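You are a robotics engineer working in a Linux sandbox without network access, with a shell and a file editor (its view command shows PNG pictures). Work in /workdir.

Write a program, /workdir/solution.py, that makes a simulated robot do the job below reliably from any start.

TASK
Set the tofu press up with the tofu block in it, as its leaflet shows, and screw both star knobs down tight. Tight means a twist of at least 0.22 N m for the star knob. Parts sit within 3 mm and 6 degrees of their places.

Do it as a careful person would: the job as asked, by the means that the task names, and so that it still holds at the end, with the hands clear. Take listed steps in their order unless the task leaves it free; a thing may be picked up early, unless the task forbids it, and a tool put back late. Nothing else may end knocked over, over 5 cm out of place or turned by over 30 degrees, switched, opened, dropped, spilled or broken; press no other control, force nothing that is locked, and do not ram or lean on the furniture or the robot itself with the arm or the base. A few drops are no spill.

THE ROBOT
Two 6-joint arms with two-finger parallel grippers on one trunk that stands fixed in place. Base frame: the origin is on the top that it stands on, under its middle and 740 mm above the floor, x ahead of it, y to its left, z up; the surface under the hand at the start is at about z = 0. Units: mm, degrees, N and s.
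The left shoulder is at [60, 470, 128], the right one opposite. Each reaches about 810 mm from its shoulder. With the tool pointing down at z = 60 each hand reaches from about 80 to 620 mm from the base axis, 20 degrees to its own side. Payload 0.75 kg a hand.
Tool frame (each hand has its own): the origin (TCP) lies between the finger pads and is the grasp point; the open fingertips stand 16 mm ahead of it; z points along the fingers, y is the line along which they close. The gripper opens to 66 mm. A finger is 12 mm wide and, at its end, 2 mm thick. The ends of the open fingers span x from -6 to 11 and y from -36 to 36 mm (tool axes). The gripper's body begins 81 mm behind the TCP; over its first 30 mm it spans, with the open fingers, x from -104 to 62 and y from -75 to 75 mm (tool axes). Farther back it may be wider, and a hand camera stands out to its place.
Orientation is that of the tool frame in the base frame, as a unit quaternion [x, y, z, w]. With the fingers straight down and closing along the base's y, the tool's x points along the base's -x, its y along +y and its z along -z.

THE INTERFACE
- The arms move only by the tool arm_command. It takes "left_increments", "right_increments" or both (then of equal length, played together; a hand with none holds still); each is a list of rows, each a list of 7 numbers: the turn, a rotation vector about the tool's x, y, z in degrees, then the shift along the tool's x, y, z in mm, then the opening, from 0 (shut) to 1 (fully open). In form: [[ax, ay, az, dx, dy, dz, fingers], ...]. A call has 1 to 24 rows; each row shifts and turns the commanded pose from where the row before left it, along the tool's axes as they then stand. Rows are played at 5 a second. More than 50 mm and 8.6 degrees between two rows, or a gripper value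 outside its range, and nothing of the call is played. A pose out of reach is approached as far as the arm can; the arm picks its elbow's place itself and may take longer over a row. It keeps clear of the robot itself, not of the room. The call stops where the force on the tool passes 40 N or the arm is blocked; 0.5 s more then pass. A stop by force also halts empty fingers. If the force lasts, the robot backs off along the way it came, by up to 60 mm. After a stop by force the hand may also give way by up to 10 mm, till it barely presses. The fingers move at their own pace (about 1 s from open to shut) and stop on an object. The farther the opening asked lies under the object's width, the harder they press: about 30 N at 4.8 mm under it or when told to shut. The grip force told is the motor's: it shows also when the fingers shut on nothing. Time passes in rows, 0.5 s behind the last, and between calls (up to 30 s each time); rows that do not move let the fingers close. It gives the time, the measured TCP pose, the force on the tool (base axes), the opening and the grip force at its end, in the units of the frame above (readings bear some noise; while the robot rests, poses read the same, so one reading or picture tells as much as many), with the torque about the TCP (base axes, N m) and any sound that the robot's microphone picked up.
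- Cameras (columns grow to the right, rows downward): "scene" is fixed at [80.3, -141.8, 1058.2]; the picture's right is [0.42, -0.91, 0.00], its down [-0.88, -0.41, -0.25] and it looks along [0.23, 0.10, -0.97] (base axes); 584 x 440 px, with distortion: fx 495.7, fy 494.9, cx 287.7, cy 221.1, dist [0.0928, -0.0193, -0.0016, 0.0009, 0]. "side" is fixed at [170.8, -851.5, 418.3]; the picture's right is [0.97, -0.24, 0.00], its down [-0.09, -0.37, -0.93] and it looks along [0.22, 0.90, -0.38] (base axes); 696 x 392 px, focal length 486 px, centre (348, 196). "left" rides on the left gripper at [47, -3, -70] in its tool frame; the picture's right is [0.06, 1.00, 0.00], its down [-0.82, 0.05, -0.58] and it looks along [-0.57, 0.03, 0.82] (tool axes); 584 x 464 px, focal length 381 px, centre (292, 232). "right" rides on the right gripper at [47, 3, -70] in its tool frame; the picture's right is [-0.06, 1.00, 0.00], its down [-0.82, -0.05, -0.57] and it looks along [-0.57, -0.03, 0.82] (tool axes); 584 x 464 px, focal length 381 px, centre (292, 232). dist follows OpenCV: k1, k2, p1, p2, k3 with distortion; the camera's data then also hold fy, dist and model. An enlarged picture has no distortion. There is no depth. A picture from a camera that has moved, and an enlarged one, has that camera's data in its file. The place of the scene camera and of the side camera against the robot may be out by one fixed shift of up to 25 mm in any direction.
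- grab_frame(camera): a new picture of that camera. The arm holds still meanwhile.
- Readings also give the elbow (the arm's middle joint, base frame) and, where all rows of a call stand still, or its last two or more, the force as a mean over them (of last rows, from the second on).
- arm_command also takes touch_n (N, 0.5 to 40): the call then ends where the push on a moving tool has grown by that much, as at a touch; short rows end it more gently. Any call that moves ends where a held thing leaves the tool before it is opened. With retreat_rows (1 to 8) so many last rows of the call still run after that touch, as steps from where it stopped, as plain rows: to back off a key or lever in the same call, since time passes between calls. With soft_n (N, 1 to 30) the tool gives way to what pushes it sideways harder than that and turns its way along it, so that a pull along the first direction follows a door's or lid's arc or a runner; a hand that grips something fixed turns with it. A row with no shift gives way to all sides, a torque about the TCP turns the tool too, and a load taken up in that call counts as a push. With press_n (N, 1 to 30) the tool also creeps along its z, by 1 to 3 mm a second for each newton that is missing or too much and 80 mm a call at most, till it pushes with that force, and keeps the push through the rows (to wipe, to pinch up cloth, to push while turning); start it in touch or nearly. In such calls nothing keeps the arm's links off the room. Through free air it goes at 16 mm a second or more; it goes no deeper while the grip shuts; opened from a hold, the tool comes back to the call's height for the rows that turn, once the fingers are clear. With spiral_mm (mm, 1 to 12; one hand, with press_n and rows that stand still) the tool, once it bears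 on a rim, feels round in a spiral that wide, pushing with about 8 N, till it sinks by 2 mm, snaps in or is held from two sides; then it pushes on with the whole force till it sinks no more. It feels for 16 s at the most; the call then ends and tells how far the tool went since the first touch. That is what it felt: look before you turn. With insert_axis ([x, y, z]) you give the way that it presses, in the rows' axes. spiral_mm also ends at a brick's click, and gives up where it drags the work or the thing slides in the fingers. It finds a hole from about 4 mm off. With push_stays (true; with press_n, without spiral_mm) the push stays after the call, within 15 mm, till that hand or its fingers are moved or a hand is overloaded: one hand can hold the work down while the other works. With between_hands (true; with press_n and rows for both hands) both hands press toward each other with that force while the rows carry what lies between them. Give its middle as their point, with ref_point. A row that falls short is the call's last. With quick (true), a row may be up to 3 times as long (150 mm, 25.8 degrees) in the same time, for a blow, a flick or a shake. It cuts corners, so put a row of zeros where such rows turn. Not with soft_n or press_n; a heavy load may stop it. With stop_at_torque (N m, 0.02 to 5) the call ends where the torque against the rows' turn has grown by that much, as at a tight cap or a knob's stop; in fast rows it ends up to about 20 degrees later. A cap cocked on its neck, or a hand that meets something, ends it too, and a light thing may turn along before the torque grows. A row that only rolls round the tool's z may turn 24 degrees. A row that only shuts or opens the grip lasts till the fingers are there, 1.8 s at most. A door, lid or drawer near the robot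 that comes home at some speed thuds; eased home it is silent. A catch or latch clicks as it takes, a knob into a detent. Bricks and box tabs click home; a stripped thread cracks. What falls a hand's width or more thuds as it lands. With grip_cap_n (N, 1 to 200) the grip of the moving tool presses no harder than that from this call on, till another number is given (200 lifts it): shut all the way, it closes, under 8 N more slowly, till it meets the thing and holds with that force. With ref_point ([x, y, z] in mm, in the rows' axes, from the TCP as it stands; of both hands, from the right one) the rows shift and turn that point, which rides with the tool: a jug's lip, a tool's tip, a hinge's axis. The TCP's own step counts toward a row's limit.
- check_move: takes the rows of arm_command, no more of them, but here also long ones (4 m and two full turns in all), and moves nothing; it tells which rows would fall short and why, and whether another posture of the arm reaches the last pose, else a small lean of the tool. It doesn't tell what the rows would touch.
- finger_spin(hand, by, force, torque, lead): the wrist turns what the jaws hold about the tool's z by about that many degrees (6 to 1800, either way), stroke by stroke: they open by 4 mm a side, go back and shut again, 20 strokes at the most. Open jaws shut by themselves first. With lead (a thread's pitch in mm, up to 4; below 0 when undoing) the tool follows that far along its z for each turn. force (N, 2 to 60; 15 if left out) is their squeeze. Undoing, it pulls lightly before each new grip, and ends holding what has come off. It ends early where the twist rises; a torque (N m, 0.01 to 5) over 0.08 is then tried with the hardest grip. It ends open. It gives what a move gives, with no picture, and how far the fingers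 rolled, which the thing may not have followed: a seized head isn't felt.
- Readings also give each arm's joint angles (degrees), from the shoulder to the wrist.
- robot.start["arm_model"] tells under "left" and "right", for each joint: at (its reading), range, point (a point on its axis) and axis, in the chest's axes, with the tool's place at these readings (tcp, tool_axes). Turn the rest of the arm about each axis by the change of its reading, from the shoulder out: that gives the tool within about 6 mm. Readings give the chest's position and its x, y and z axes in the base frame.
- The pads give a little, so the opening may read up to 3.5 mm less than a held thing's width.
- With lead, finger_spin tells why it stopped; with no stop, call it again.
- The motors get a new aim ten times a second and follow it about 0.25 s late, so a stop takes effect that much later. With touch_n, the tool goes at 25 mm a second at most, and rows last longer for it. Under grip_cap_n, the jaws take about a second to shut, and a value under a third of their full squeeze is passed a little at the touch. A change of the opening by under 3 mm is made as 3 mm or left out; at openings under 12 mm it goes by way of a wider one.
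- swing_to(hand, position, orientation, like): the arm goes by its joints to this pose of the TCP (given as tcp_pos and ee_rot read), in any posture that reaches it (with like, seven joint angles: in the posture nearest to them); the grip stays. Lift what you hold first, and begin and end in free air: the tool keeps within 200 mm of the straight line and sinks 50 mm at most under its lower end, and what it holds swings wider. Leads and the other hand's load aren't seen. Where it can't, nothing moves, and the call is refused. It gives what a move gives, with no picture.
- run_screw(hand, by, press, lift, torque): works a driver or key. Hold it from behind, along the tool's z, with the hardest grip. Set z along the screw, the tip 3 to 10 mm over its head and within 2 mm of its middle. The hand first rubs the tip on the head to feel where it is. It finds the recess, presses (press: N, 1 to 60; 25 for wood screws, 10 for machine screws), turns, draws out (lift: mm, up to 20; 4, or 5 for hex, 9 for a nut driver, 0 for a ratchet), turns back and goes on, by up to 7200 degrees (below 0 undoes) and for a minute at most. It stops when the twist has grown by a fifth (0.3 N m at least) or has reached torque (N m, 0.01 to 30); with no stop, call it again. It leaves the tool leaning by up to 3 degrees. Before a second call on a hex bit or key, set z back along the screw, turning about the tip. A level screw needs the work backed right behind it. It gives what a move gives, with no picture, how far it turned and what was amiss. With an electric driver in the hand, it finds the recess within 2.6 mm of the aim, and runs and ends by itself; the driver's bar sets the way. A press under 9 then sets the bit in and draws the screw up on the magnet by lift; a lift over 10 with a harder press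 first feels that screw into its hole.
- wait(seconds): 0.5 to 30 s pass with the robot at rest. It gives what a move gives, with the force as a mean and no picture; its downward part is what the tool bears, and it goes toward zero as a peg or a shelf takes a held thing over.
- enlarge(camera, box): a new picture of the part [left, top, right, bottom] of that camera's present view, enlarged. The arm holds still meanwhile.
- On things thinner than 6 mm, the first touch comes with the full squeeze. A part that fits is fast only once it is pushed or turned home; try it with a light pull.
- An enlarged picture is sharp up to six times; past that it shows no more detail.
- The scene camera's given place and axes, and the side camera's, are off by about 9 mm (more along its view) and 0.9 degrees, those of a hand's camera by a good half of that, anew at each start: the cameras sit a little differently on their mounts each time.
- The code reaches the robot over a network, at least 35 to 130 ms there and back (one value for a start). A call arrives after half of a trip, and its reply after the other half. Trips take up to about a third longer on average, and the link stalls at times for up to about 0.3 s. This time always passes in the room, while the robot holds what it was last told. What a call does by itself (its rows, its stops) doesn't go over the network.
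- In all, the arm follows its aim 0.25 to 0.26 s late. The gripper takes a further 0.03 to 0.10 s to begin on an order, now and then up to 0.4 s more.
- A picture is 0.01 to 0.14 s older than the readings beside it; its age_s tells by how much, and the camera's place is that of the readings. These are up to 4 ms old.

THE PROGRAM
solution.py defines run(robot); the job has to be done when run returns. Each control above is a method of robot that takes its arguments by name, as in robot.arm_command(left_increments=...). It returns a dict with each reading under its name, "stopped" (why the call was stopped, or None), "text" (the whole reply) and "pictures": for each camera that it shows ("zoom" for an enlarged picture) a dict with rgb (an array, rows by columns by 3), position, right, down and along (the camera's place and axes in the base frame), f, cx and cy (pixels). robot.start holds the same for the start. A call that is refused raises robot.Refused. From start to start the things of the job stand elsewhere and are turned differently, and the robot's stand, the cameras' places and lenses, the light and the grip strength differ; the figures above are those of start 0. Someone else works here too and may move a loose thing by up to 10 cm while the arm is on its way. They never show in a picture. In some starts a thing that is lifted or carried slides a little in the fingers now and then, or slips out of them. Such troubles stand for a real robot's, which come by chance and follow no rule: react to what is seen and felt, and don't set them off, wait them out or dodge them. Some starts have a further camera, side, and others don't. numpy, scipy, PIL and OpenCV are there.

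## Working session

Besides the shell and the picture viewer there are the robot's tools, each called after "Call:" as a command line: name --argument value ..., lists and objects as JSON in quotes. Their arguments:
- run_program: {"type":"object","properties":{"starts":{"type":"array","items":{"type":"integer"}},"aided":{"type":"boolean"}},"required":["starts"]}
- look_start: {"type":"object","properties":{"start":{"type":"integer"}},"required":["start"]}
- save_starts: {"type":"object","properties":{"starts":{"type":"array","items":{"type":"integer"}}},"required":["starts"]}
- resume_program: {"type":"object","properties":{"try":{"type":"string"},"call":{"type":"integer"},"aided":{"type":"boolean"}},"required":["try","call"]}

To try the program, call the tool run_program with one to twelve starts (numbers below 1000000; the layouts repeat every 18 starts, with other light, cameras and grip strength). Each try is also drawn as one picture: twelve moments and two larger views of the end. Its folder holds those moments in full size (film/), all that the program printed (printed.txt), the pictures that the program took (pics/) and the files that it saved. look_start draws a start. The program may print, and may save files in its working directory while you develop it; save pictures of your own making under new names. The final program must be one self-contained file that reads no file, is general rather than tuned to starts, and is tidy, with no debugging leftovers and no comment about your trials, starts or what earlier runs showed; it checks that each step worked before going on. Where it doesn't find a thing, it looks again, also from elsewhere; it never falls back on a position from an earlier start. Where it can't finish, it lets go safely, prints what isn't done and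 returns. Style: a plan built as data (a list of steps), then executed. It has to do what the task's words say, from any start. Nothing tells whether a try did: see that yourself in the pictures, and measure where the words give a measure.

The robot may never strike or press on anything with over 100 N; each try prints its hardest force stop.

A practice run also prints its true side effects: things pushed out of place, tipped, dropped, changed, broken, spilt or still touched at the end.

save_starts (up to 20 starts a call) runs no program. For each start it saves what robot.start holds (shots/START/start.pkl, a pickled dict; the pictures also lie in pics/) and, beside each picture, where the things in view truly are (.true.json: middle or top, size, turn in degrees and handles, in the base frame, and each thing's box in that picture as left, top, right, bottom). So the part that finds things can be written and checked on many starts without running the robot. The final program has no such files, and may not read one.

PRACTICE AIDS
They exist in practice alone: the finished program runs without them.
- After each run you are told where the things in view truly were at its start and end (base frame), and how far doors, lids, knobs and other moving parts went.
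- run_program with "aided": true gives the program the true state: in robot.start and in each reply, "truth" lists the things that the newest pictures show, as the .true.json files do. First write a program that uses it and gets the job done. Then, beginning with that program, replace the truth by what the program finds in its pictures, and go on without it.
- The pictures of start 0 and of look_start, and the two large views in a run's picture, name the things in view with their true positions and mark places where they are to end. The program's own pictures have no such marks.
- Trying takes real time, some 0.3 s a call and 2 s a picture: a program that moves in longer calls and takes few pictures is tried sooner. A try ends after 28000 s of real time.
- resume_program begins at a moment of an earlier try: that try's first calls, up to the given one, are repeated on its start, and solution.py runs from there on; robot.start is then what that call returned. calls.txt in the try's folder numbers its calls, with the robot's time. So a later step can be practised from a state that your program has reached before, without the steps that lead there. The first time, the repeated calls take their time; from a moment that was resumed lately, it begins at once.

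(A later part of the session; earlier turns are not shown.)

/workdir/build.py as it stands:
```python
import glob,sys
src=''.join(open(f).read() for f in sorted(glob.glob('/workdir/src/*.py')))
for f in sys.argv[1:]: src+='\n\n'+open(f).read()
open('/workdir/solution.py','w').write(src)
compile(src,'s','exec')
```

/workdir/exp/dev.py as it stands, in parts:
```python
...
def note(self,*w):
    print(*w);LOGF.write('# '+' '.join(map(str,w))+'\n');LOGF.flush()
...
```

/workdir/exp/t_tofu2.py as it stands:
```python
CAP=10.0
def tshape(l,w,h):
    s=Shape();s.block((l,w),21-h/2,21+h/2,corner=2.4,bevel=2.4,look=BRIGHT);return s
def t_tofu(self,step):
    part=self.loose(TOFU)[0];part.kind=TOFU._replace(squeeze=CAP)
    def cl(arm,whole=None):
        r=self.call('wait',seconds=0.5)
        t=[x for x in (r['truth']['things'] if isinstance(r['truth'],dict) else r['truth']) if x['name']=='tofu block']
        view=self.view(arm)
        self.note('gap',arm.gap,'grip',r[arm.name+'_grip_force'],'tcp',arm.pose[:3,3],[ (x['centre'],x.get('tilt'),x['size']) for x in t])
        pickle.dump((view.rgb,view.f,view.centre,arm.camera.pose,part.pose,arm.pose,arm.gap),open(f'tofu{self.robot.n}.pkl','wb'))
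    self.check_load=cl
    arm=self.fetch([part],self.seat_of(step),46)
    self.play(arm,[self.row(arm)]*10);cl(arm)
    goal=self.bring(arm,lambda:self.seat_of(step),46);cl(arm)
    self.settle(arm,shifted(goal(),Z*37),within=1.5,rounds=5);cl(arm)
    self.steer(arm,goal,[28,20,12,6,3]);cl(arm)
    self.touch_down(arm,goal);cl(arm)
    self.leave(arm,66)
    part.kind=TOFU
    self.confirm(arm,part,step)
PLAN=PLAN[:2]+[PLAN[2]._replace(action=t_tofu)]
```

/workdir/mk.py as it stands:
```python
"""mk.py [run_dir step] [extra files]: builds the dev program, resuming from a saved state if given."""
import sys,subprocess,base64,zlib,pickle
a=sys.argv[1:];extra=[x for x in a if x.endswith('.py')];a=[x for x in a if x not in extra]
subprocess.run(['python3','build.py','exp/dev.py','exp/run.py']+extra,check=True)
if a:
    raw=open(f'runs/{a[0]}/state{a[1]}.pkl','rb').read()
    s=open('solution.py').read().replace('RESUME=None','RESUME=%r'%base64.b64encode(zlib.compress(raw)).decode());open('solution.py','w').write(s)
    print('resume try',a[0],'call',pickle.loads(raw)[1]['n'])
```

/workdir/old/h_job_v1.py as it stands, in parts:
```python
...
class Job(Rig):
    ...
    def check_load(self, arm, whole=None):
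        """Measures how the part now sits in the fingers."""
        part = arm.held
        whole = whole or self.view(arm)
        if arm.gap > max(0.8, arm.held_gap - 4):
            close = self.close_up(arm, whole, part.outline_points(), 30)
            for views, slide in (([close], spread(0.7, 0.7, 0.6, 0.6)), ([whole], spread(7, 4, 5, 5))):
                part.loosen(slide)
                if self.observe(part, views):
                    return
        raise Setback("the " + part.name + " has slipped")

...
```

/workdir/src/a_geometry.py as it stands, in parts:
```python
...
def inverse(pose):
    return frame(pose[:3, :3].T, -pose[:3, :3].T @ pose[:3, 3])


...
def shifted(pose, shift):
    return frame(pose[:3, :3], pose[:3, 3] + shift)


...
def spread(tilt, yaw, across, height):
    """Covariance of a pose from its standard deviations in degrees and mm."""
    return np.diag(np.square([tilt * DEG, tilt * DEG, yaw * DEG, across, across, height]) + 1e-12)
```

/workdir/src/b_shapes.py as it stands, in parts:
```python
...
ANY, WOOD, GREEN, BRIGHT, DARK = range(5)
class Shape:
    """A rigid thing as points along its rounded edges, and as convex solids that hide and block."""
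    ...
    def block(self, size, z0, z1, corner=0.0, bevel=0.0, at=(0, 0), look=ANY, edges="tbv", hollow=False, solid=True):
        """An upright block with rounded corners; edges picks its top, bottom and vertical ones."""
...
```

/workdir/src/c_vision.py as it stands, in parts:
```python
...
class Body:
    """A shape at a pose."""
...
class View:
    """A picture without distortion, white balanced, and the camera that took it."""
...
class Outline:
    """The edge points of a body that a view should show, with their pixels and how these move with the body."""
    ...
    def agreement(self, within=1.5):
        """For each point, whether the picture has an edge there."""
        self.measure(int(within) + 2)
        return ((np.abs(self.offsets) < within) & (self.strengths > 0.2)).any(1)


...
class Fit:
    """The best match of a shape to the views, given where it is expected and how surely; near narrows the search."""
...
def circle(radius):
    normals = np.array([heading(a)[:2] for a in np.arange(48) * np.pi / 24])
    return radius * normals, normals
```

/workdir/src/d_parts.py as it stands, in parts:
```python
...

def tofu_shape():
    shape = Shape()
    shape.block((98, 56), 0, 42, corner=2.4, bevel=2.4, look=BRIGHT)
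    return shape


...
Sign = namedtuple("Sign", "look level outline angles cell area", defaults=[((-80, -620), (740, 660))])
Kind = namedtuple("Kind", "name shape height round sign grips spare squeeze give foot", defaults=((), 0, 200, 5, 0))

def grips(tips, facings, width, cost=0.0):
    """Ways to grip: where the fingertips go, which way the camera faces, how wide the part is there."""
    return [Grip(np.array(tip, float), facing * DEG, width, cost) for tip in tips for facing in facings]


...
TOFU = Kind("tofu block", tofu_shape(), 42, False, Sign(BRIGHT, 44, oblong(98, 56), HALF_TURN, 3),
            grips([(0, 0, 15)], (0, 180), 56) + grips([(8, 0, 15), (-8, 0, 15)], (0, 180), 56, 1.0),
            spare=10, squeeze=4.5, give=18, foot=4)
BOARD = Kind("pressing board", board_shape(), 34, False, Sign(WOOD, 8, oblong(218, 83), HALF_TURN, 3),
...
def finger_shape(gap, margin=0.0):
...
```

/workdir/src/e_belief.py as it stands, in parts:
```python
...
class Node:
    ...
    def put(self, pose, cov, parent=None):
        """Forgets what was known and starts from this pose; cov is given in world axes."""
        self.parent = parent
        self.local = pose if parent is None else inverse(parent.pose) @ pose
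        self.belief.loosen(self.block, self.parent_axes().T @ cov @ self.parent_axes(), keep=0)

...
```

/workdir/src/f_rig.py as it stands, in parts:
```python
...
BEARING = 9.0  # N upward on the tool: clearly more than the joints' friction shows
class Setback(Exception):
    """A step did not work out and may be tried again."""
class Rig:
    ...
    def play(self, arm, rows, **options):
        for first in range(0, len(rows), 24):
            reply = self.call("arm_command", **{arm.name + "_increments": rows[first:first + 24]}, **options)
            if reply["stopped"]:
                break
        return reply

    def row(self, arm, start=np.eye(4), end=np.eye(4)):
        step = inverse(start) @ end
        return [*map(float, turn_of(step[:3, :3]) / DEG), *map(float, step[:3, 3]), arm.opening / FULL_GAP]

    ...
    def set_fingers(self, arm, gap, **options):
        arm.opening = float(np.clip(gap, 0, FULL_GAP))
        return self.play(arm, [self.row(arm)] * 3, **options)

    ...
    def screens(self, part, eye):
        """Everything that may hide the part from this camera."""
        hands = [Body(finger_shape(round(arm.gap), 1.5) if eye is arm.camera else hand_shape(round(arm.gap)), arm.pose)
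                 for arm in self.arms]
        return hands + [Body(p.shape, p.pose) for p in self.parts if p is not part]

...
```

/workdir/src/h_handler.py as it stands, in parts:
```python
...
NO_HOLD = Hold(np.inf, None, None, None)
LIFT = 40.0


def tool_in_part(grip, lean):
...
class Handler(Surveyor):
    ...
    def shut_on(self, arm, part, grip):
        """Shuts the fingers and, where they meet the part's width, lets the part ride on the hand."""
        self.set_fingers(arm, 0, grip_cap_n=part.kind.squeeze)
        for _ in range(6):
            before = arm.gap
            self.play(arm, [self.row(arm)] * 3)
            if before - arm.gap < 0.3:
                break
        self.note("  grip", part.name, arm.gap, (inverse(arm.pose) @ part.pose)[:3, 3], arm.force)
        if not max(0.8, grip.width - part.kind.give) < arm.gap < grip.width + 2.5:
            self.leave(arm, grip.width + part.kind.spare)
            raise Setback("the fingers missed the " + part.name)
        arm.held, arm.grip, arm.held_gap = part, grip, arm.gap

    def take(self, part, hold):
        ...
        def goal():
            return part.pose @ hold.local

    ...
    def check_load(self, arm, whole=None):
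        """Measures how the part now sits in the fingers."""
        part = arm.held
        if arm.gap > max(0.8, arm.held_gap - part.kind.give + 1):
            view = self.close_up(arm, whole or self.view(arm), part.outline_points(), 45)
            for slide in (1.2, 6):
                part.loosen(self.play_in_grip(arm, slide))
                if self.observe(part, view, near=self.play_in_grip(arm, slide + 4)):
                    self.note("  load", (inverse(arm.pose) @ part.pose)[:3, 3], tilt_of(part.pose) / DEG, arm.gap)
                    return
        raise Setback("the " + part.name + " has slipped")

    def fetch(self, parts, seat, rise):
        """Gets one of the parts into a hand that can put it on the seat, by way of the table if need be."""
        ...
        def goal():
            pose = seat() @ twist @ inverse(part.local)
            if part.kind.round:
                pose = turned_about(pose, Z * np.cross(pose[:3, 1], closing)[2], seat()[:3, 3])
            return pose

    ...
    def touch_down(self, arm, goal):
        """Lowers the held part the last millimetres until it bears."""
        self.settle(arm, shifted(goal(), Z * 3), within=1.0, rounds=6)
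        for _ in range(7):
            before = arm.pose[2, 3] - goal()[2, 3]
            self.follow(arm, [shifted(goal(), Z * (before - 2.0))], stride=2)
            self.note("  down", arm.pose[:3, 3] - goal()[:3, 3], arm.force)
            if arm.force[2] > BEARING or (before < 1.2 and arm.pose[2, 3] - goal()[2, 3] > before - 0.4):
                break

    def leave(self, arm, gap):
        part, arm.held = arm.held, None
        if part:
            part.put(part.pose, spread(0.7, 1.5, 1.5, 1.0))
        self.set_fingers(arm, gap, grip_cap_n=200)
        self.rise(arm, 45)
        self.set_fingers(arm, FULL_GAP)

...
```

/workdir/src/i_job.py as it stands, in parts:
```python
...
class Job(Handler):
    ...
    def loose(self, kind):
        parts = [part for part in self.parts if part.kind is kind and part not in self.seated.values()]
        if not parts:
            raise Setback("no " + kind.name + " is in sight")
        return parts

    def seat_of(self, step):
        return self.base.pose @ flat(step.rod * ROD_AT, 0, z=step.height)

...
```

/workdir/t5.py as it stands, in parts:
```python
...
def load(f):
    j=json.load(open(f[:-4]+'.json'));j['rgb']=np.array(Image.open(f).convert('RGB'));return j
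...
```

Call:
resume_program --try "014_start11" --call 132 --aided true

```text
start 11: the program ran to its end; ended at 212 s after 58 calls; force stops 0; side effects: tp tofu broken; picture: runs/018_start11/film.png
truly, at the start (base frame, mm): press base middle [254.0, 87.0, 66.0], turned 98.0 degrees; drip pan middle [440.0, 309.0, 11.0], turned 91.0 degrees; draining grid middle [237.0, 286.0, 19.0], turned 180.0 degrees; tofu block middle [320.0, 487.0, 25.0], turned -102.0 degrees; pressing board middle [435.0, -205.0, 17.0], turned -94.0 degrees; steel collar middle [121.0, -14.0, 4.0], turned -79.0 degrees; spacer sleeve middle [423.0, 170.0, 12.0], turned -65.0 degrees; steel collar middle [239.0, -76.0, 4.0], turned 72.0 degrees; spacer sleeve middle [255.0, -203.0, 12.0], turned 39.0 degrees; star knob middle [325.0, -291.0, 11.0], turned 112.0 degrees; star knob middle [425.0, 45.0, 11.0], turned 177.0 degrees; tofu press leaflet middle [624.0, 93.0, 133.0], turned -92.0 degrees; tofu dish middle [320.0, 487.0, 5.0], turned -102.0 degrees
truly, at the end (base frame, mm): press base middle [254.0, 87.0, 66.0], turned 98.0 degrees; drip pan middle [256.0, 87.0, 31.0], turned 98.0 degrees; draining grid middle [256.0, 86.0, 43.0], turned 98.0 degrees; tofu block middle [255.0, 86.0, 53.0], turned 98.0 degrees; pressing board middle [435.0, -205.0, 17.0], turned -94.0 degrees; steel collar middle [121.0, -14.0, 4.0], turned -79.0 degrees; spacer sleeve middle [423.0, 170.0, 12.0], turned -65.0 degrees; steel collar middle [239.0, -76.0, 4.0], turned 72.0 degrees; spacer sleeve middle [255.0, -203.0, 12.0], turned 39.0 degrees; star knob middle [325.0, -291.0, 11.0], turned 112.0 degrees; star knob middle [425.0, 45.0, 11.0], turned 177.0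 degrees; tofu dish middle [320.0, 487.0, 5.0], turned -102.0 degrees; salt pot middle [307.0, -740.0, 21.0], turned -90.0 degrees; juice glass middle [397.0, -740.0, 43.0], turned -90.0 degrees; pepper shaker middle [237.0, -840.0, 31.0], turned -90.0 degrees
```

```bash
cd /workdir && ./lg 018_start11 40 | tail -n +5; grep -h "grip tofu" runs/01[4-8]*/fits.txt; grep -n "squeeze=" runs/01[4-6]*/solution.py | cut -c1-150
```

```text
fit002 left tofu block ok sh 1.00 n 141 sur 0.2 rot [-0.01 -0.03 0.01] pos [0.46 0.29 0.33] TRUE-est [-2. 1. -1.] tilt 0
# grip tofu block 40.2 [ 0.68 -0.17 29.6 ] [0.1 0.6 1.6]
# gap 40.2 grip 8.0 tcp [317.14 486.48 66.61] [([315.0, 487.0, 57.0], 1, [98.0, 56.0, 42.0])]
# gap 40.2 grip 7.7 tcp [317.95 486.58 67.42] [([315.0, 487.0, 58.0], 1, [98.0, 56.0, 42.0])]
# gap 40.2 grip 7.3 tcp [257.38 84.78 103.9 ] [([256.0, 89.0, 95.0], 0, [98.0, 56.0, 42.0])]
# gap 40.2 grip 8.0 tcp [256.6 85.38 99.3 ] [([255.0, 89.0, 91.0], 0, [98.0, 56.0, 42.0])]
# gap 40.2 grip 7.7 tcp [255.12 84.79 62.13] [([254.0, 89.0, 53.0], 0, [98.0, 56.0, 42.0])]
# down [ 0.14 -1. 1.24] [-0.2 -0.8 4.4]
# down [ 0.23 -1.29 1.12] [-1.2 -1.2 8.3]
# down [ 0.56 -1.57 0.32] [ 0.1 -0.5 9.5]
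# gap 40.2 grip 8.2 tcp [256.49 82.34 60.72] [([255.0, 86.0, 53.0], 0, [98.0, 56.0, 42.0])]
fit003 left base ok sh 0.86 n 458 sur 0.3 rot [-0.03 -0.01 -0.08] pos [-0.15 -0.08 -0.41] TRUE-est [-2. 2. 0.] tilt 0
fit004 left tofu block ok sh 0.94 n 133 sur 5.5 rot [-0.92 1.04 -0.12] pos [-3.7 0.31 1.24] TRUE-est [ 2. 2. -0.] tilt 0 [98.0, 56.0, 42.0]
# CONFIRM tofu block True [3.3 0.57 0.09 1.35]
Traceback (most recent call last):
  File "solution.py", line 1731, in run
    g.note('==',i,step.words,'call',g.robot.n,'cpu',round(time.process_time()));step.action(g,step)
  File "solution.py", line 1759, in t_tofu
    self.confirm(arm,part,step)
  File "solution.py", line 1540, in confirm
    raise Setback("the " + part.name + " does not sit right")
<run_path>.Setback: the tofu block does not sit right
#   grip tofu block 46.5 [-0.02 -0.44 29.99] [ 1.1 -0.1  2.4]
#   grip tofu block 49.2 [-0.59 -0.8  30.63] [0.3 0.1 2.5]
#   grip tofu block 49.2 [ 0.79 -0.2  30.26] [-1.  -0.6  1.2]
#   grip tofu block 47.7 [ 0.19 -0.8  30.18] [0.2 0.6 3.7]
#   grip tofu block 40.2 [ 0.68 -0.17 29.6 ] [0.1 0.6 1.6]
runs/014_start11/solution.py:687:            spare=10, squeeze=5, foot=4)
runs/014_start6/solution.py:687:            spare=10, squeeze=5, foot=4)
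runs/015_start11/solution.py:687:            spare=10, squeeze=4.5, give=18, foot=4)
runs/016_start11/solution.py:687:            spare=10, squeeze=4.5, give=18, foot=4)
```

```bash
cd /workdir && python3 - <<'EOF'
s=open('exp/t_tofu2.py').read()
s=s.replace("    self.check_load=cl\n","""    self.check_load=cl
    def so(arm,part,grip):
        for o in (50,OPEN):
            r=self.set_fingers(arm,o,grip_cap_n=200);self.note('ask',o,arm.gap,r[arm.name+'_grip_force'])
        for _ in range(2):
            r=self.play(arm,[self.row(arm)]*3);self.note('wait',arm.gap,r[arm.name+'_grip_force'])
        arm.held,arm.grip,arm.held_gap=part,grip,arm.gap
    self.shut_on=so
""").replace("CAP=10.0","CAP=10.0;OPEN=41.8")
open('exp/t_tofu2.py','w').write(s)
EOF
python3 mk.py 014_start11 2 exp/t_tofu2.py
```

```text
resume try 014_start11 call 132
```

Call:
resume_program --try "014_start11" --call 132 --aided true

```text
start 11: the program ran to its end; ended at 210 s after 59 calls; force stops 0; side effects: tp tofu broken; picture: runs/019_start11/film.png
truly, at the start (base frame, mm): press base middle [254.0, 87.0, 66.0], turned 98.0 degrees; drip pan middle [440.0, 309.0, 11.0], turned 91.0 degrees; draining grid middle [237.0, 286.0, 19.0], turned 180.0 degrees; tofu block middle [320.0, 487.0, 25.0], turned -102.0 degrees; pressing board middle [435.0, -205.0, 17.0], turned -94.0 degrees; steel collar middle [121.0, -14.0, 4.0], turned -79.0 degrees; spacer sleeve middle [423.0, 170.0, 12.0], turned -65.0 degrees; steel collar middle [239.0, -76.0, 4.0], turned 72.0 degrees; spacer sleeve middle [255.0, -203.0, 12.0], turned 39.0 degrees; star knob middle [325.0, -291.0, 11.0], turned 112.0 degrees; star knob middle [425.0, 45.0, 11.0], turned 177.0 degrees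; tofu press leaflet middle [624.0, 93.0, 133.0], turned -92.0 degrees; tofu dish middle [320.0, 487.0, 5.0], turned -102.0 degrees
truly, at the end (base frame, mm): press base middle [254.0, 87.0, 66.0], turned 98.0 degrees; drip pan middle [256.0, 87.0, 31.0], turned 98.0 degrees; draining grid middle [256.0, 87.0, 43.0], turned 98.0 degrees; tofu block middle [312.0, 487.0, 25.0], turned -103.0 degrees; pressing board middle [435.0, -205.0, 17.0], turned -94.0 degrees; steel collar middle [121.0, -14.0, 4.0], turned -79.0 degrees; spacer sleeve middle [423.0, 170.0, 12.0], turned -65.0 degrees; steel collar middle [239.0, -76.0, 4.0], turned 72.0 degrees; spacer sleeve middle [255.0, -203.0, 12.0], turned 39.0 degrees; star knob middle [325.0, -291.0, 11.0], turned 112.0 degrees; star knob middle [425.0, 45.0, 11.0], turned 177.0 degrees; tofu dish middle [320.0, 487.0, 5.0], turned -103.0 degrees; salt pot middle [307.0, -740.0, 21.0], turned -90.0 degrees; juice glass middle [397.0, -740.0, 43.0], turned -90.0 degrees; pepper shaker middle [237.0, -840.0, 31.0], turned -90.0 degrees
```

```bash
cd /workdir && ./lg 019_start11 40 | tail -n +6
```

```text
# ask 50 49.5 1.8
# ask 41.8 40.2 25.0
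# wait 42.0 2.7
# wait 42.0 1.9
# gap 41.4 grip 0.1 tcp [318.35 485.35 70.6 ] [([312.0, 487.0, 25.0], 0, [98.0, 56.0, 42.0])]
# gap 41.4 grip 0.0 tcp [318.86 485.56 71.11] [([312.0, 487.0, 25.0], 0, [98.0, 56.0, 42.0])]
# gap 41.4 grip 0.1 tcp [256.66 85.9 104.17] [([312.0, 487.0, 25.0], 0, [98.0, 56.0, 42.0])]
# gap 41.4 grip 0.1 tcp [255.79 85.1 100.89] [([312.0, 487.0, 25.0], 0, [98.0, 56.0, 42.0])]
# gap 41.4 grip 0.1 tcp [255.31 84.43 65.21] [([312.0, 487.0, 25.0], 0, [98.0, 56.0, 42.0])]
# down [-0.22 -0.65 1.08] [0.3 0.2 1.6]
# down [-0.71 0.15 -0.82] [0.1 0. 1.5]
# down [ 0.02 0.18 -2.95] [ 0.1 -1.2 1.5]
# down [-0.69 1.57 -6.66] [-1.6 2.2 0.4]
# down [ 0.15 -0.03 -7.34] [0.3 0.1 1.7]
# down [ 0.77 -0.24 -9.24] [-1.3 -0.4 1.3]
# down [ 1.49 -0.62 -10.45] [-0.1 -0.6 0.9]
# gap 41.4 grip 0.1 tcp [257.14 84.46 50.97] [([312.0, 487.0, 25.0], 0, [98.0, 56.0, 42.0])]
fit003 left base ok sh 0.88 n 456 sur 0.4 rot [-0.01 0.04 -0.03] pos [-0.08 0.22 -0.68] TRUE-est [-2. 2. 1.] tilt 0
fit004 left tofu block BAD sh 0.55 n 173 sur 49.4 rot [ 0.04 0.18 -0.24] pos [13.57 3.27 1.52] TRUE-est [ 41. 400. -28.] tilt 0 [98.0, 56.0, 42.0]
# CONFIRM tofu block False [1.7 0. 0.41 0. ]
Traceback (most recent call last):
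  File "solution.py", line 1731, in run
    g.note('==',i,step.words,'call',g.robot.n,'cpu',round(time.process_time()));step.action(g,step)
  File "solution.py", line 1766, in t_tofu
    self.confirm(arm,part,step)
  File "solution.py", line 1540, in confirm
    raise Setback("the " + part.name + " does not sit right")
<run_path>.Setback: the tofu block does not sit right
```

```bash
cd /workdir && cat > exp/t_tofu3.py <<'EOF'
def tshape(l,w,h):
    s=Shape();s.block((l,w),0,h,corner=2.4,bevel=2.4,look=BRIGHT);return s
def t_tofu(self,step):
    part=self.loose(TOFU)[0]
    def so(arm,part,grip):
        for cap in (5,5.5,6,6,6.5,6.5,7,7,7.5,7.5,8,9):
            log=[]
            r=self.set_fingers(arm,0,grip_cap_n=cap);log.append((arm.gap,r[arm.name+'_grip_force'],r['time_s']))
            for _ in range(3):
                r=self.play(arm,[self.row(arm)]*3);log.append((arm.gap,r[arm.name+'_grip_force']))
            snd=r.get('sound')
            self.set_fingers(arm,66);self.play(arm,[self.row(arm)]*8)
            view=self.view(arm);sh=[]
            for w in (56,53,50,47):
                f=Fit(tshape(98,w,42),part.pose,spread(0.2,1,1.5,0.5),[view],self.screens(part,view.eye));sh.append(round(f.share,2))
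            self.note('cap',cap,log,snd,sh)
        raise Setback('end')
    self.shut_on=so
    arm=self.fetch([part],self.seat_of(step),46)
PLAN=PLAN[:2]+[PLAN[2]._replace(action=t_tofu)]
EOF
python3 mk.py 014_start11 2 exp/t_tofu3.py
```

```text
resume try 014_start11 call 132
```

Call:
resume_program --try "014_start11" --call 132 --aided true

```text
start 11: the program ran to its end; ended at 283 s after 101 calls; force stops 0; side effects: none; picture: runs/020_start11/film.png
truly, at the start (base frame, mm): press base middle [254.0, 87.0, 66.0], turned 98.0 degrees; drip pan middle [440.0, 309.0, 11.0], turned 91.0 degrees; draining grid middle [237.0, 286.0, 19.0], turned 180.0 degrees; tofu block middle [320.0, 487.0, 25.0], turned -102.0 degrees; pressing board middle [435.0, -205.0, 17.0], turned -94.0 degrees; steel collar middle [121.0, -14.0, 4.0], turned -79.0 degrees; spacer sleeve middle [423.0, 170.0, 12.0], turned -65.0 degrees; steel collar middle [239.0, -76.0, 4.0], turned 72.0 degrees; spacer sleeve middle [255.0, -203.0, 12.0], turned 39.0 degrees; star knob middle [325.0, -291.0, 11.0], turned 112.0 degrees; star knob middle [425.0, 45.0, 11.0], turned 177.0 degrees; tofu press leaflet middle [624.0, 93.0, 133.0], turned -92.0 degrees; tofu dish middle [320.0, 487.0, 5.0], turned -102.0 degrees
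truly, at the end (base frame, mm): press base middle [254.0, 87.0, 66.0], turned 98.0 degrees; drip pan middle [256.0, 87.0, 31.0], turned 98.0 degrees; draining grid middle [256.0, 87.0, 43.0], turned 98.0 degrees; tofu block middle [318.0, 487.0, 25.0], turned -103.0 degrees; pressing board middle [435.0, -205.0, 17.0], turned -94.0 degrees; steel collar middle [121.0, -14.0, 4.0], turned -79.0 degrees; spacer sleeve middle [423.0, 170.0, 12.0], turned -65.0 degrees; steel collar middle [239.0, -76.0, 4.0], turned 72.0 degrees; spacer sleeve middle [255.0, -203.0, 12.0], turned 39.0 degrees; star knob middle [325.0, -291.0, 11.0], turned 112.0 degrees; star knob middle [425.0, 45.0, 11.0], turned 177.0 degrees; tofu dish middle [320.0, 487.0, 5.0], turned -102.0 degrees; juice glass middle [397.0, -740.0, 43.0], turned -90.0 degrees; pepper shaker middle [237.0, -840.0, 31.0], turned -90.0 degrees
```

```bash
cd /workdir && ./lg 020_start11 40 | grep "cap"
```

```text
# cap 5 [(48.6, 4.0, 161.9), (48.6, 3.4), (48.6, 3.1), (48.6, 3.3)] None [0.94, 0.97, 0.6, 0.6]
# cap 5.5 [(48.3, 8.6, 171.7), (46.8, 4.4), (46.8, 4.9), (46.8, 5.0)] None [0.94, 0.97, 0.6, 0.55]
# cap 6 [(47.1, 4.2, 181.8), (47.1, 5.2), (47.1, 4.8), (47.1, 4.6)] None [0.95, 0.97, 0.56, 0.55]
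# cap 6 [(47.4, 4.0, 192.2), (47.4, 4.1), (47.4, 4.2), (47.4, 4.2)] None [0.96, 0.98, 0.55, 0.55]
# cap 6.5 [(49.5, 5.8, 201.3), (46.5, 4.8), (46.5, 5.1), (46.5, 4.9)] None [0.96, 0.98, 0.56, 0.55]
# cap 6.5 [(48.6, 5.1, 211.3), (46.2, 5.4), (46.5, 5.4), (46.5, 5.9)] None [0.95, 0.97, 0.6, 0.54]
# cap 7 [(48.0, 6.5, 221.4), (47.1, 4.2), (47.1, 4.3), (47.1, 4.1)] None [0.96, 0.97, 0.61, 0.55]
# cap 7 [(47.7, 5.7, 230.9), (47.1, 4.6), (47.1, 4.2), (47.1, 4.6)] None [0.96, 0.98, 0.61, 0.55]
# cap 7.5 [(48.3, 5.5, 240.3), (46.5, 5.4), (46.5, 5.2), (46.5, 5.4)] None [0.95, 0.97, 0.6, 0.55]
# cap 7.5 [(49.5, 6.1, 249.5), (46.2, 5.9), (45.9, 5.4), (45.9, 5.3)] None [0.94, 0.97, 0.57, 0.55]
# cap 8 [(48.6, 4.5, 259.3), (45.9, 6.0), (45.9, 5.8), (45.9, 5.6)] None [0.94, 0.97, 0.55, 0.54]
# cap 9 [(48.3, 7.4, 268.7), (46.2, 5.7), (46.2, 5.6), (46.2, 5.7)] None [0.95, 0.97, 0.6, 0.55]
```

```bash
cd /workdir && cat > exp/t_tofu3.py <<'EOF'
def t_tofu(self,step):
    part=self.loose(TOFU)[0]
    def so(arm,part,grip):
        for rep in range(5):
            log=[]
            for cap in (6,6.7,7.4,8.1,8.8):
                r=self.set_fingers(arm,0,grip_cap_n=cap);a=r[arm.name+'_grip_force']
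                r=self.play(arm,[self.row(arm)]*3);b=r[arm.name+'_grip_force']
                r=self.play(arm,[self.row(arm)]*1);c=r[arm.name+'_grip_force']
                log.append((cap,arm.gap,a,b,c))
                if (b+c)/2>5.1: break
            self.note('cap',log)
            self.set_fingers(arm,66);self.play(arm,[self.row(arm)]*8)
        raise Setback('end')
    self.shut_on=so
    arm=self.fetch([part],self.seat_of(step),46)
PLAN=[PLAN[2]._replace(action=t_tofu)]
EOF
python3 mk.py exp/t_tofu3.py
```

```text
(no output)
```

Call:
run_program --starts '[31,32,33]' --aided true

```text
start 31: the program ran to its end; ended at 141 s after 124 calls; force stops 0; side effects: none; picture: runs/021_start31/film.png
truly, at the start (base frame, mm): press base middle [286.0, 25.0, 66.0], turned -7.0 degrees; drip pan middle [382.0, 229.0, 11.0], turned -120.0 degrees; draining grid middle [229.0, 364.0, 19.0], turned 81.0 degrees; tofu block middle [379.0, 446.0, 25.0], turned -80.0 degrees; pressing board middle [525.0, -348.0, 17.0], turned 168.0 degrees; steel collar middle [327.0, -389.0, 4.0], turned 176.0 degrees; spacer sleeve middle [209.0, -262.0, 12.0], turned 149.0 degrees; steel collar middle [122.0, -252.0, 4.0], turned 111.0 degrees; spacer sleeve middle [185.0, -176.0, 12.0], turned 20.0 degrees; star knob middle [283.0, -156.0, 11.0], turned -25.0 degrees; star knob middle [376.0, -225.0, 11.0], turned -12.0 degrees; tofu press leaflet middle [600.0, 92.0, 133.0], turned -91.0 degrees
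truly, at the end (base frame, mm): press base middle [286.0, 25.0, 66.0], turned -7.0 degrees; drip pan middle [382.0, 229.0, 11.0], turned -120.0 degrees; draining grid middle [229.0, 364.0, 19.0], turned 81.0 degrees; tofu block middle [377.0, 445.0, 25.0], turned -80.0 degrees; pressing board middle [525.0, -348.0, 17.0], turned 168.0 degrees; steel collar middle [327.0, -389.0, 4.0], turned 176.0 degrees; spacer sleeve middle [209.0, -262.0, 12.0], turned 149.0 degrees; steel collar middle [122.0, -252.0, 4.0], turned 111.0 degrees; spacer sleeve middle [185.0, -176.0, 12.0], turned 20.0 degrees; star knob middle [283.0, -156.0, 11.0], turned -25.0 degrees; star knob middle [376.0, -225.0, 11.0], turned -12.0 degrees; tofu dish middle [379.0, 446.0, 5.0], turned -80.0 degrees; salt pot middle [307.0, -790.0, 21.0], turned -90.0 degrees

start 32: the program ran to its end; ended at 150 s after 136 calls; force stops 0; side effects: none; picture: runs/021_start32/film.png
truly, at the start (base frame, mm): press base middle [331.0, 53.0, 66.0], turned -87.0 degrees; drip pan middle [146.0, 156.0, 11.0], turned -132.0 degrees; draining grid middle [369.0, 273.0, 19.0], turned -29.0 degrees; tofu block middle [416.0, 472.0, 25.0], turned -127.0 degrees; pressing board middle [554.0, -283.0, 17.0], turned 18.0 degrees; steel collar middle [177.0, -8.0, 4.0], turned -172.0 degrees; spacer sleeve middle [96.0, -45.0, 12.0], turned 72.0 degrees; steel collar middle [59.0, -333.0, 4.0], turned 157.0 degrees; spacer sleeve middle [97.0, 10.0, 12.0], turned -100.0 degrees; star knob middle [214.0, -335.0, 11.0], turned -103.0 degrees; star knob middle [285.0, -298.0, 11.0], turned 52.0 degrees; tofu press leaflet middle [576.0, 65.0, 133.0], turned -90.0 degrees; tofu dish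 middle [416.0, 472.0, 5.0], turned -127.0 degrees
truly, at the end (base frame, mm): press base middle [331.0, 53.0, 66.0], turned -87.0 degrees; drip pan middle [146.0, 156.0, 11.0], turned -132.0 degrees; draining grid middle [369.0, 273.0, 19.0], turned -29.0 degrees; tofu block middle [417.0, 472.0, 25.0], turned -128.0 degrees; pressing board middle [554.0, -283.0, 17.0], turned 18.0 degrees; steel collar middle [177.0, -8.0, 4.0], turned -172.0 degrees; spacer sleeve middle [96.0, -45.0, 12.0], turned 72.0 degrees; steel collar middle [59.0, -333.0, 4.0], turned 157.0 degrees; spacer sleeve middle [97.0, 10.0, 12.0], turned -100.0 degrees; star knob middle [214.0, -335.0, 11.0], turned -103.0 degrees; star knob middle [285.0, -298.0, 11.0], turned 52.0 degrees; salt pot middle [257.0, -740.0, 21.0], turned -90.0 degrees; tofu dish middle [416.0, 472.0, 5.0], turned -127.0 degrees; juice glass middle [347.0, -740.0, 43.0], turned -90.0 degrees; pepper shaker middle [187.0, -840.0, 31.0], turned -90.0 degrees; oil cruet middle [367.0, -840.0, 46.0], turned -90.0 degrees
truly, parts that move: light switch rocker turns from -7 (shut) to 7 (open) degrees: 7 at the start, 7 to 7 on the way, 7 at the end

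start 33: the program ran to its end; ended at 140 s after 124 calls; force stops 0; side effects: none; picture: runs/021_start33/film.png
truly, at the start (base frame, mm): press base middle [319.0, 90.0, 66.0], turned -89.0 degrees; drip pan middle [413.0, 319.0, 11.0], turned -85.0 degrees; draining grid middle [121.0, 135.0, 19.0], turned 8.0 degrees; tofu block middle [217.0, 375.0, 25.0], turned -122.0 degrees; pressing board middle [388.0, -184.0, 17.0], turned -75.0 degrees; steel collar middle [246.0, -88.0, 4.0], turned -36.0 degrees; spacer sleeve middle [430.0, 93.0, 12.0], turned -82.0 degrees; steel collar middle [121.0, -182.0, 4.0], turned 171.0 degrees; spacer sleeve middle [166.0, 22.0, 12.0], turned -71.0 degrees; star knob middle [198.0, -206.0, 11.0], turned -5.0 degrees; star knob middle [295.0, -342.0, 11.0], turned 140.0 degrees; tofu press leaflet middle [569.0, 10.0, 133.0], turned -90.0 degrees; tofu dish middle [217.0, 375.0, 5.0], turned -122.0 degrees
truly, at the end (base frame, mm): press base middle [319.0, 90.0, 66.0], turned -89.0 degrees; drip pan middle [413.0, 319.0, 11.0], turned -85.0 degrees; draining grid middle [121.0, 135.0, 19.0], turned 8.0 degrees; tofu block middle [216.0, 376.0, 25.0], turned -122.0 degrees; pressing board middle [388.0, -184.0, 17.0], turned -75.0 degrees; steel collar middle [246.0, -88.0, 4.0], turned -36.0 degrees; spacer sleeve middle [430.0, 93.0, 12.0], turned -82.0 degrees; steel collar middle [121.0, -182.0, 4.0], turned 171.0 degrees; spacer sleeve middle [166.0, 22.0, 12.0], turned -71.0 degrees; star knob middle [198.0, -206.0, 11.0], turned -5.0 degrees; star knob middle [295.0, -342.0, 11.0], turned 140.0 degrees; tofu dish middle [217.0, 375.0, 5.0], turned -122.0 degrees; salt pot middle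 [257.0, -740.0, 21.0], turned -90.0 degrees; juice glass middle [347.0, -740.0, 43.0], turned -90.0 degrees; pepper shaker middle [187.0, -840.0, 31.0], turned -90.0 degrees; oil cruet middle [367.0, -840.0, 46.0], turned -90.0 degrees
```

```bash
cd /workdir && for s in 31 32 33; do ./lg 021_start$s 12 | grep -v "^fit"; done
```

```text
# PARTS [('leaflet', [502.0, 98.0]), ('base', [286.0, 24.0]), ('board', [533.0, -345.0]), ('pan', [378.0, 230.0]), ('grid', [223.0, 363.0]), ('block', [372.0, 447.0]), ('knob', [287.0, -158.0]), ('knob', [381.0, -225.0]), ('collar
# == 0 put the tofu on the grid call 57 cpu 7
# hold tofu block left 0.59 [ 0. 0. 15.] 180.0 lean 0 
# cap [(6, 46.6, 3.3, 5.5, 4.9)]
# cap [(6, 47.6, 2.1, 4.5, 4.0), (6.7, 47.6, 4.4, 4.1, 4.3), (7.4, 46.2, 5.3, 5.4, 5.8)]
# cap [(6, 47.3, 3.3, 5.0, 4.9), (6.7, 47.2, 4.3, 4.8, 4.3), (7.4, 46.8, 5.5, 5.1, 4.7), (8.1, 46.1, 5.9, 5.6, 5.7)]
# cap [(6, 47.4, 4.6, 3.8, 4.6), (6.7, 47.4, 4.0, 4.7, 4.5), (7.4, 46.8, 4.6, 4.7, 4.5), (8.1, 46.2, 5.4, 6.2, 5.4)]
# cap [(6, 46.8, 6.2, 5.2, 5.6)]
Traceback (most recent call last):
  File "solution.py", line 1427, in fetch
    self.take(part, hold)
  File "solution.py", line 1389, in take
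    self.shut_on(arm, part, hold.grip)
  File "solution.py", line 1752, in so
    raise Setback('end')
<run_path>.Setback: end
# PARTS [('leaflet', [492.0, 51.0]), ('base', [331.0, 49.0]), ('board', [552.0, -286.0]), ('pan', [146.0, 155.0]), ('grid', [371.0, 271.0]), ('block', [419.0, 471.0]), ('knob', [284.0, -301.0]), ('knob', [212.0, -339.0]), ('collar
# == 0 put the tofu on the grid call 60 cpu 9
# hold tofu block left 0.25 [ 0. 0. 15.] 0.0 lean 0 
# cap [(6, 47.7, 5.4, 3.8, 3.8), (6.7, 47.7, 4.1, 4.0, 4.1), (7.4, 46.0, 5.4, 6.0, 5.9)]
# cap [(6, 47.2, 4.6, 4.9, 4.0), (6.7, 47.2, 4.8, 4.0, 5.0), (7.4, 46.0, 5.9, 5.7, 5.4)]
# cap [(6, 47.9, 4.4, 4.1, 3.7), (6.7, 46.8, 5.3, 5.0, 5.1), (7.4, 45.8, 6.2, 6.0, 6.4)]
# cap [(6, 47.5, 3.3, 3.9, 4.1), (6.7, 47.5, 4.4, 3.9, 4.5), (7.4, 46.2, 5.8, 5.1, 5.4)]
# cap [(6, 47.9, 3.7, 3.7, 3.6), (6.7, 46.8, 4.4, 4.4, 4.7), (7.4, 45.8, 5.8, 5.8, 6.1)]
Traceback (most recent call last):
  File "solution.py", line 1427, in fetch
    self.take(part, hold)
  File "solution.py", line 1389, in take
    self.shut_on(arm, part, hold.grip)
  File "solution.py", line 1752, in so
    raise Setback('end')
<run_path>.Setback: end
# PARTS [('leaflet', [488.0, -5.0]), ('base', [325.0, 84.0]), ('board', [391.0, -192.0]), ('pan', [421.0, 313.0]), ('grid', [127.0, 131.0]), ('block', [225.0, 371.0]), ('knob', [201.0, -212.0]), ('knob', [298.0, -349.0]), ('collar
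# == 0 put the tofu on the grid call 62 cpu 9
# hold tofu block left 0.63 [ 0. 0. 15.] 0.0 lean 0 
# cap [(6, 46.8, 7.5, 4.7, 4.7), (6.7, 46.8, 4.6, 5.4, 4.8), (7.4, 46.8, 5.1, 4.8, 4.9), (8.1, 46.0, 5.7, 5.4, 5.7)]
# cap [(6, 47.6, 4.0, 3.4, 3.7), (6.7, 47.6, 3.3, 4.4, 3.8), (7.4, 46.4, 4.9, 5.6, 5.2)]
# cap [(6, 47.2, 7.8, 5.5, 4.8)]
# cap [(6, 47.6, 5.0, 4.2, 4.0), (6.7, 46.0, 3.4, 3.7, 6.0), (7.4, 46.0, 6.3, 6.4, 5.6)]
# cap [(6, 46.4, 8.6, 5.2, 5.4)]
Traceback (most recent call last):
  File "solution.py", line 1427, in fetch
    self.take(part, hold)
  File "solution.py", line 1389, in take
    self.shut_on(arm, part, hold.grip)
  File "solution.py", line 1752, in so
    raise Setback('end')
<run_path>.Setback: end
```

```bash
cd /workdir && cat devlib.py && cat > t6.py <<'EOF'
from devlib import *
import pickle,glob,itertools
class E: pass
def tshape(l,w,h):
    s=Shape();s.block((l,w),21-h/2,21+h/2,corner=2.4,bevel=2.4,look=BRIGHT);return s
ims=[]
for f in ['151','159','162','169']:
    rgb,fo,c,cam,pose,tool,gap=pickle.load(open(f'runs/017_start11/tofu{f}.pkl','rb'))
    e=E();e.pose=cam
    v=View(dict(rgb=rgb.clip(0,255).astype(np.uint8),f=fo,cx=c[0]+.5,cy=c[1]+.5),e)
    others=[Body(finger_shape(round(gap),1.5),tool)]
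    res=[]
    for l,w,h in itertools.product((98,102,106),(47,49,51),(42,44,46)):
        ft=Fit(tshape(l,w,h),shifted(pose,-3*Z),spread(1,1,1.5,2),[v],others,tries=0)
        res.append((round(ft.share,2),round(ft.surprise,1),ft.count,l,w,h,(ft.pose[:3,3]-pose[:3,3]).round(1).tolist(),ft))
    res.sort(key=lambda r:-r[0]+0.005*r[1])
    print(f,gap);[print('  ',r[:-1]) for r in res[:5]]
    r=res[0];im=v.rgb.clip(0,255).astype(np.uint8)[:,:,::-1].copy()
    o=Outline(v,Body(tshape(*r[3:6]),r[-1].pose),others)
    for p,a in zip(o.pixels,o.agreement()): cv2.circle(im,tuple(int(x) for x in p),1,(255,0,0) if a else (0,0,255),-1)
    ims.append(im)
cv2.imwrite('tmp/a.jpg',np.vstack([np.hstack(ims[:2]),np.hstack(ims[2:])]))
EOF
export OMP_NUM_THREADS=1; python3 t6.py
```

```text
import pickle,glob,sys,json,time
import numpy as np,cv2
np.set_printoptions(precision=2,suppress=True,linewidth=170)
for f in sorted(glob.glob('/workdir/src/*.py')): exec(compile(open(f).read(),f,'exec'))
def draw(view,bodies,others=(),scale=1,within=1.5):
    im=(view.rgb*view.tint).clip(0,255).astype(np.uint8)[:,:,::-1].copy()
    im=cv2.resize(im,None,fx=scale,fy=scale,interpolation=cv2.INTER_CUBIC)
    for b in bodies:
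        o=Outline(view,b,[x for x in list(others)+list(bodies) if x is not b])
        if not len(o): continue
        for p,a in zip(o.pixels,o.agreement(within)):
            cv2.circle(im,tuple(int(round(((v+.5)*scale-.5)*16)) for v in p),14,(255,60,0) if a else (0,0,255),-1,cv2.LINE_AA,4)
    return im
def sheet(ims,cols,path,w=None):
    if w: ims=[cv2.resize(i,(w,int(i.shape[0]*w/i.shape[1])),interpolation=cv2.INTER_AREA) for i in ims]
    H=max(i.shape[0] for i in ims);W=max(i.shape[1] for i in ims)
    ims=[np.pad(i,((0,H-i.shape[0]),(0,W-i.shape[1]),(0,0))) for i in ims]
    while len(ims)%cols: ims.append(ims[0]*0)
    cv2.imwrite(path,np.vstack([np.hstack(ims[i:i+cols]) for i in range(0,len(ims),cols)]))
def tool_of(r,h): return frame(Rotation.from_quat(r[h+'_ee_rot']).as_matrix(),r[h+'_tcp_pos'])
def truth_pose(t): return flat(t['centre'][0],t['centre'][1],t['yaw']*DEG,t['foot_top_z'][0])
151 47.7
   (0.0, 0.0, 0, 98, 47, 42, [0.0, 0.0, -3.0])
   (0.0, 0.0, 0, 98, 47, 44, [0.0, 0.0, -3.0])
   (0.0, 0.0, 0, 98, 47, 46, [0.0, 0.0, -3.0])
   (0.0, 0.0, 0, 98, 49, 42, [0.0, 0.0, -3.0])
   (0.0, 0.0, 0, 98, 49, 44, [0.0, 0.0, -3.0])
159 47.7
   (0.0, 0.0, 0, 98, 47, 42, [0.0, 0.0, -3.0])
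   (0.0, 0.0, 0, 98, 47, 44, [0.0, 0.0, -3.0])
   (0.0, 0.0, 0, 98, 47, 46, [0.0, 0.0, -3.0])
   (0.0, 0.0, 0, 98, 49, 42, [0.0, 0.0, -3.0])
   (0.0, 0.0, 0, 98, 49, 44, [0.0, 0.0, -3.0])
162 47.7
   (0.0, 0.0, 0, 98, 47, 42, [0.0, 0.0, -3.0])
   (0.0, 0.0, 0, 98, 47, 44, [0.0, 0.0, -3.0])
   (0.0, 0.0, 0, 98, 47, 46, [0.0, 0.0, -3.0])
   (0.0, 0.0, 0, 98, 49, 42, [0.0, 0.0, -3.0])
   (0.0, 0.0, 0, 98, 49, 44, [0.0, 0.0, -3.0])
169 47.7
   (0.0, 0.0, 0, 98, 47, 42, [0.0, 0.0, -3.0])
   (0.0, 0.0, 0, 98, 47, 44, [0.0, 0.0, -3.0])
   (0.0, 0.0, 0, 98, 47, 46, [0.0, 0.0, -3.0])
   (0.0, 0.0, 0, 98, 49, 42, [0.0, 0.0, -3.0])
   (0.0, 0.0, 0, 98, 49, 44, [0.0, 0.0, -3.0])
```

View /workdir/tmp/a.jpg

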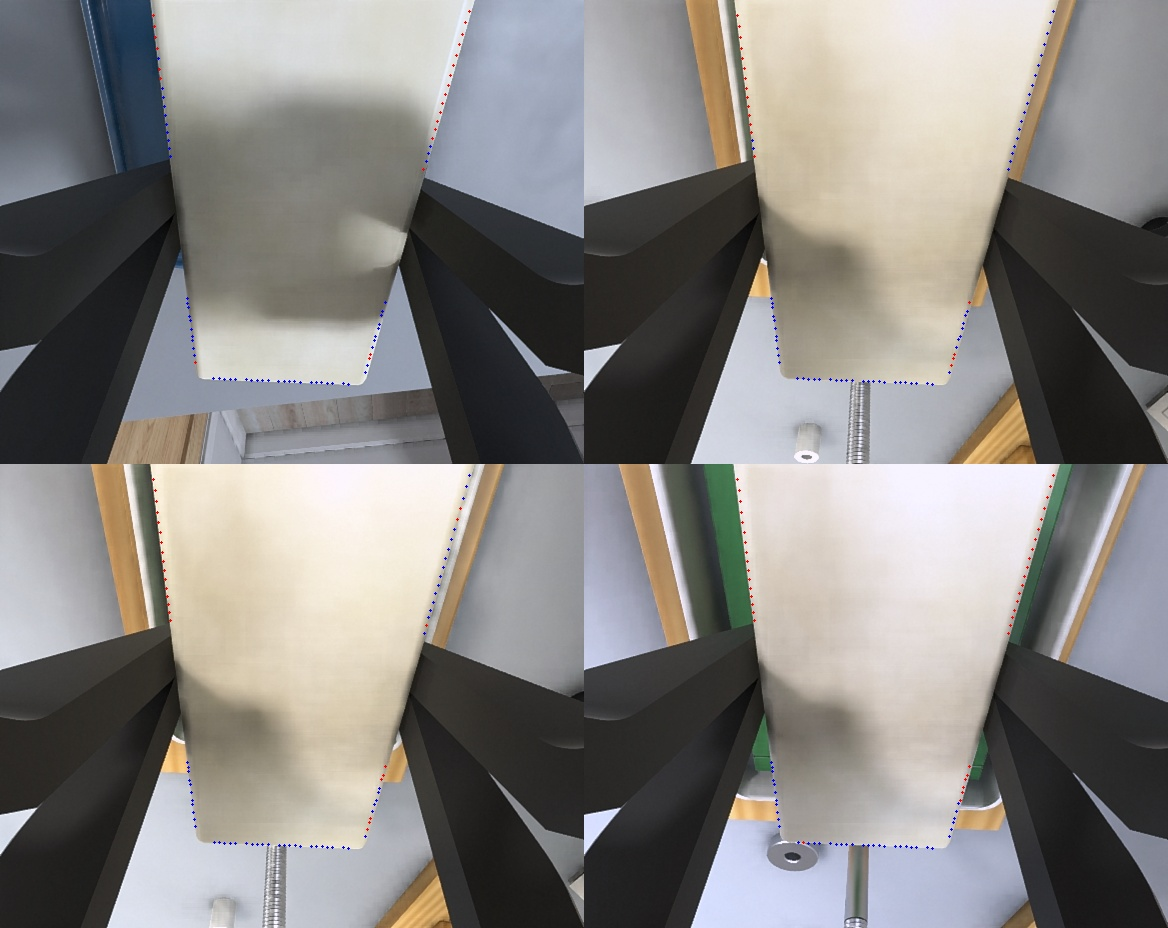

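```bash
cd /workdir && sed -i 's/,others,tries=0)/,others,tries=1)/; s/(98,102,106),(47,49,51),(42,44,46)/(98,102,106),(46.5,47.5,48.5,49.5),(42,45)/' t6.py && OMP_NUM_THREADS=1 python3 t6.py
```

```text
151 47.7
   (1.0, 3.2, 79, 106, 48.5, 45, [-0.6, -1.3, -6.0])
   (0.99, 1.5, 79, 106, 48.5, 42, [-0.6, -1.2, -4.5])
   (0.99, 2.4, 80, 106, 49.5, 42, [-0.2, 0.7, -5.8])
   (0.97, 0.1, 79, 98, 47.5, 42, [-0.1, 0.2, -3.0])
   (0.97, 1.7, 78, 102, 47.5, 45, [-0.5, -1.3, -4.6])
159 47.7
   (1.0, 1.9, 79, 106, 48.5, 42, [0.0, 1.7, -4.4])
   (1.0, 2.0, 78, 106, 49.5, 42, [0.3, -0.0, -5.7])
   (0.99, 0.1, 78, 98, 47.5, 42, [0.2, -0.1, -3.0])
   (1.0, 2.2, 78, 98, 48.5, 42, [0.5, -1.9, -4.3])
   (0.99, 0.6, 80, 102, 48.5, 42, [0.3, -0.1, -4.4])
162 47.7
   (0.96, 2.6, 78, 98, 48.5, 42, [0.6, -1.0, -3.2])
   (0.96, 3.2, 78, 98, 48.5, 45, [0.6, -1.0, -4.7])
   (0.95, 2.5, 78, 102, 48.5, 42, [0.4, 0.7, -3.3])
   (0.96, 4.8, 77, 102, 49.5, 45, [0.6, -1.0, -6.0])
   (0.96, 4.8, 78, 106, 49.5, 45, [0.4, 0.8, -6.1])
169 47.7
   (1.0, 0.4, 80, 102, 48.5, 42, [0.0, 0.4, -4.1])
   (1.0, 1.8, 80, 102, 48.5, 45, [0.0, 0.4, -5.6])
   (0.99, 0.1, 77, 98, 47.5, 42, [0.0, 0.3, -2.8])
   (1.0, 2.3, 79, 102, 47.5, 42, [-0.2, 2.2, -2.8])
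   (0.99, 0.5, 77, 98, 47.5, 45, [-0.0, 0.4, -4.2])
```

```bash
cd /workdir && python3 - <<'EOF'
import re
def sub(f,a,b,n=1):
    s=open(f).read();assert a in s,(f,a);open(f,'w').write(s.replace(a,b,n))
sub('src/d_parts.py','''def tofu_shape():
    shape = Shape()
    shape.block((98, 56), 0, 42,''','''def tofu_shape(width=56.0):
    shape = Shape()
    shape.block((98, width), 0, 42,''')
sub('src/d_parts.py','"name shape height round sign grips spare squeeze give foot", defaults=((), 0, 200, 5, 0))','"name shape height round sign grips spare foot", defaults=((), 0, 0))')
sub('src/d_parts.py','''grips([(8, 0, 15), (-8, 0, 15)], (0, 180), 56, 1.0),
            spare=10, squeeze=4.5, give=18, foot=4)''','''grips([(6, 0, 15), (-6, 0, 15)], (0, 180), 56, 1.5),
            spare=10, foot=4)''')
sub('src/h_handler.py','''        self.set_fingers(arm, 0, grip_cap_n=part.kind.squeeze)
        for _ in range(6):
            before = arm.gap
            self.play(arm, [self.row(arm)] * 3)
            if before - arm.gap < 0.3:
                break
        self.note("  grip", part.name, arm.gap, (inverse(arm.pose) @ part.pose)[:3, 3], arm.force)
        if not max(0.8, grip.width - part.kind.give) < arm.gap < grip.width + 2.5:
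            self.leave(arm, grip.width + part.kind.spare)
            raise Setback("the fingers missed the " + part.name)
        arm.held, arm.grip, arm.held_gap = part, grip, arm.gap
''','''        soft = part.kind is TOFU
        for cap in GENTLE_CAPS if soft else [NO_CAP]:
            self.set_fingers(arm, 0, grip_cap_n=cap)
            if not soft or np.mean([self.play(arm, [self.row(arm)] * rows)[arm.name + "_grip_force"] for rows in (3, 1)]) > 5.1:
                break
        self.note("  grip", part.name, arm.gap, cap, (inverse(arm.pose) @ part.pose)[:3, 3], arm.force)
        if not max(0.8, grip.width - (15 if soft else 5)) < arm.gap < grip.width + 2.5:
            self.leave(arm, grip.width + part.kind.spare)
            raise Setback("the fingers missed the " + part.name)
        arm.held, arm.grip, arm.held_gap = part, grip, arm.gap
        if soft:
            part.shape = tofu_shape(arm.gap + 0.3)
''')
sub('src/h_handler.py','LIFT = 40.0\n','LIFT = 40.0\nNO_CAP, GENTLE_CAPS = 200, (6.0, 6.6, 7.2, 7.8, 8.4)  # N; the gripper\'s friction takes about 2 N of it\n')
sub('src/h_handler.py','arm.held_gap - part.kind.give + 1)','arm.held_gap - 4)')
sub('src/h_handler.py','''            part.put(part.pose, spread(0.7, 1.5, 1.5, 1.0))
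        self.set_fingers(arm, gap, grip_cap_n=200)''','''            part.put(part.pose, spread(0.7, 1.5, 1.5, 1.0))
            part.shape = part.kind.shape
        self.set_fingers(arm, gap, grip_cap_n=NO_CAP if part is None or part.kind is not TOFU else GENTLE_CAPS[0])''')
sub('src/h_handler.py','''            if arm.force[2] > BEARING or (before < 1.2 and arm.pose[2, 3] - goal()[2, 3] > before - 0.4):''','''            after = arm.pose[2, 3] - goal()[2, 3]
            if arm.force[2] > BEARING or after < -1.5 or (before < 1.2 and after > before - 0.4):''')
EOF
python3 mk.py 014_start11 2
```

```text
resume try 014_start11 call 132
```

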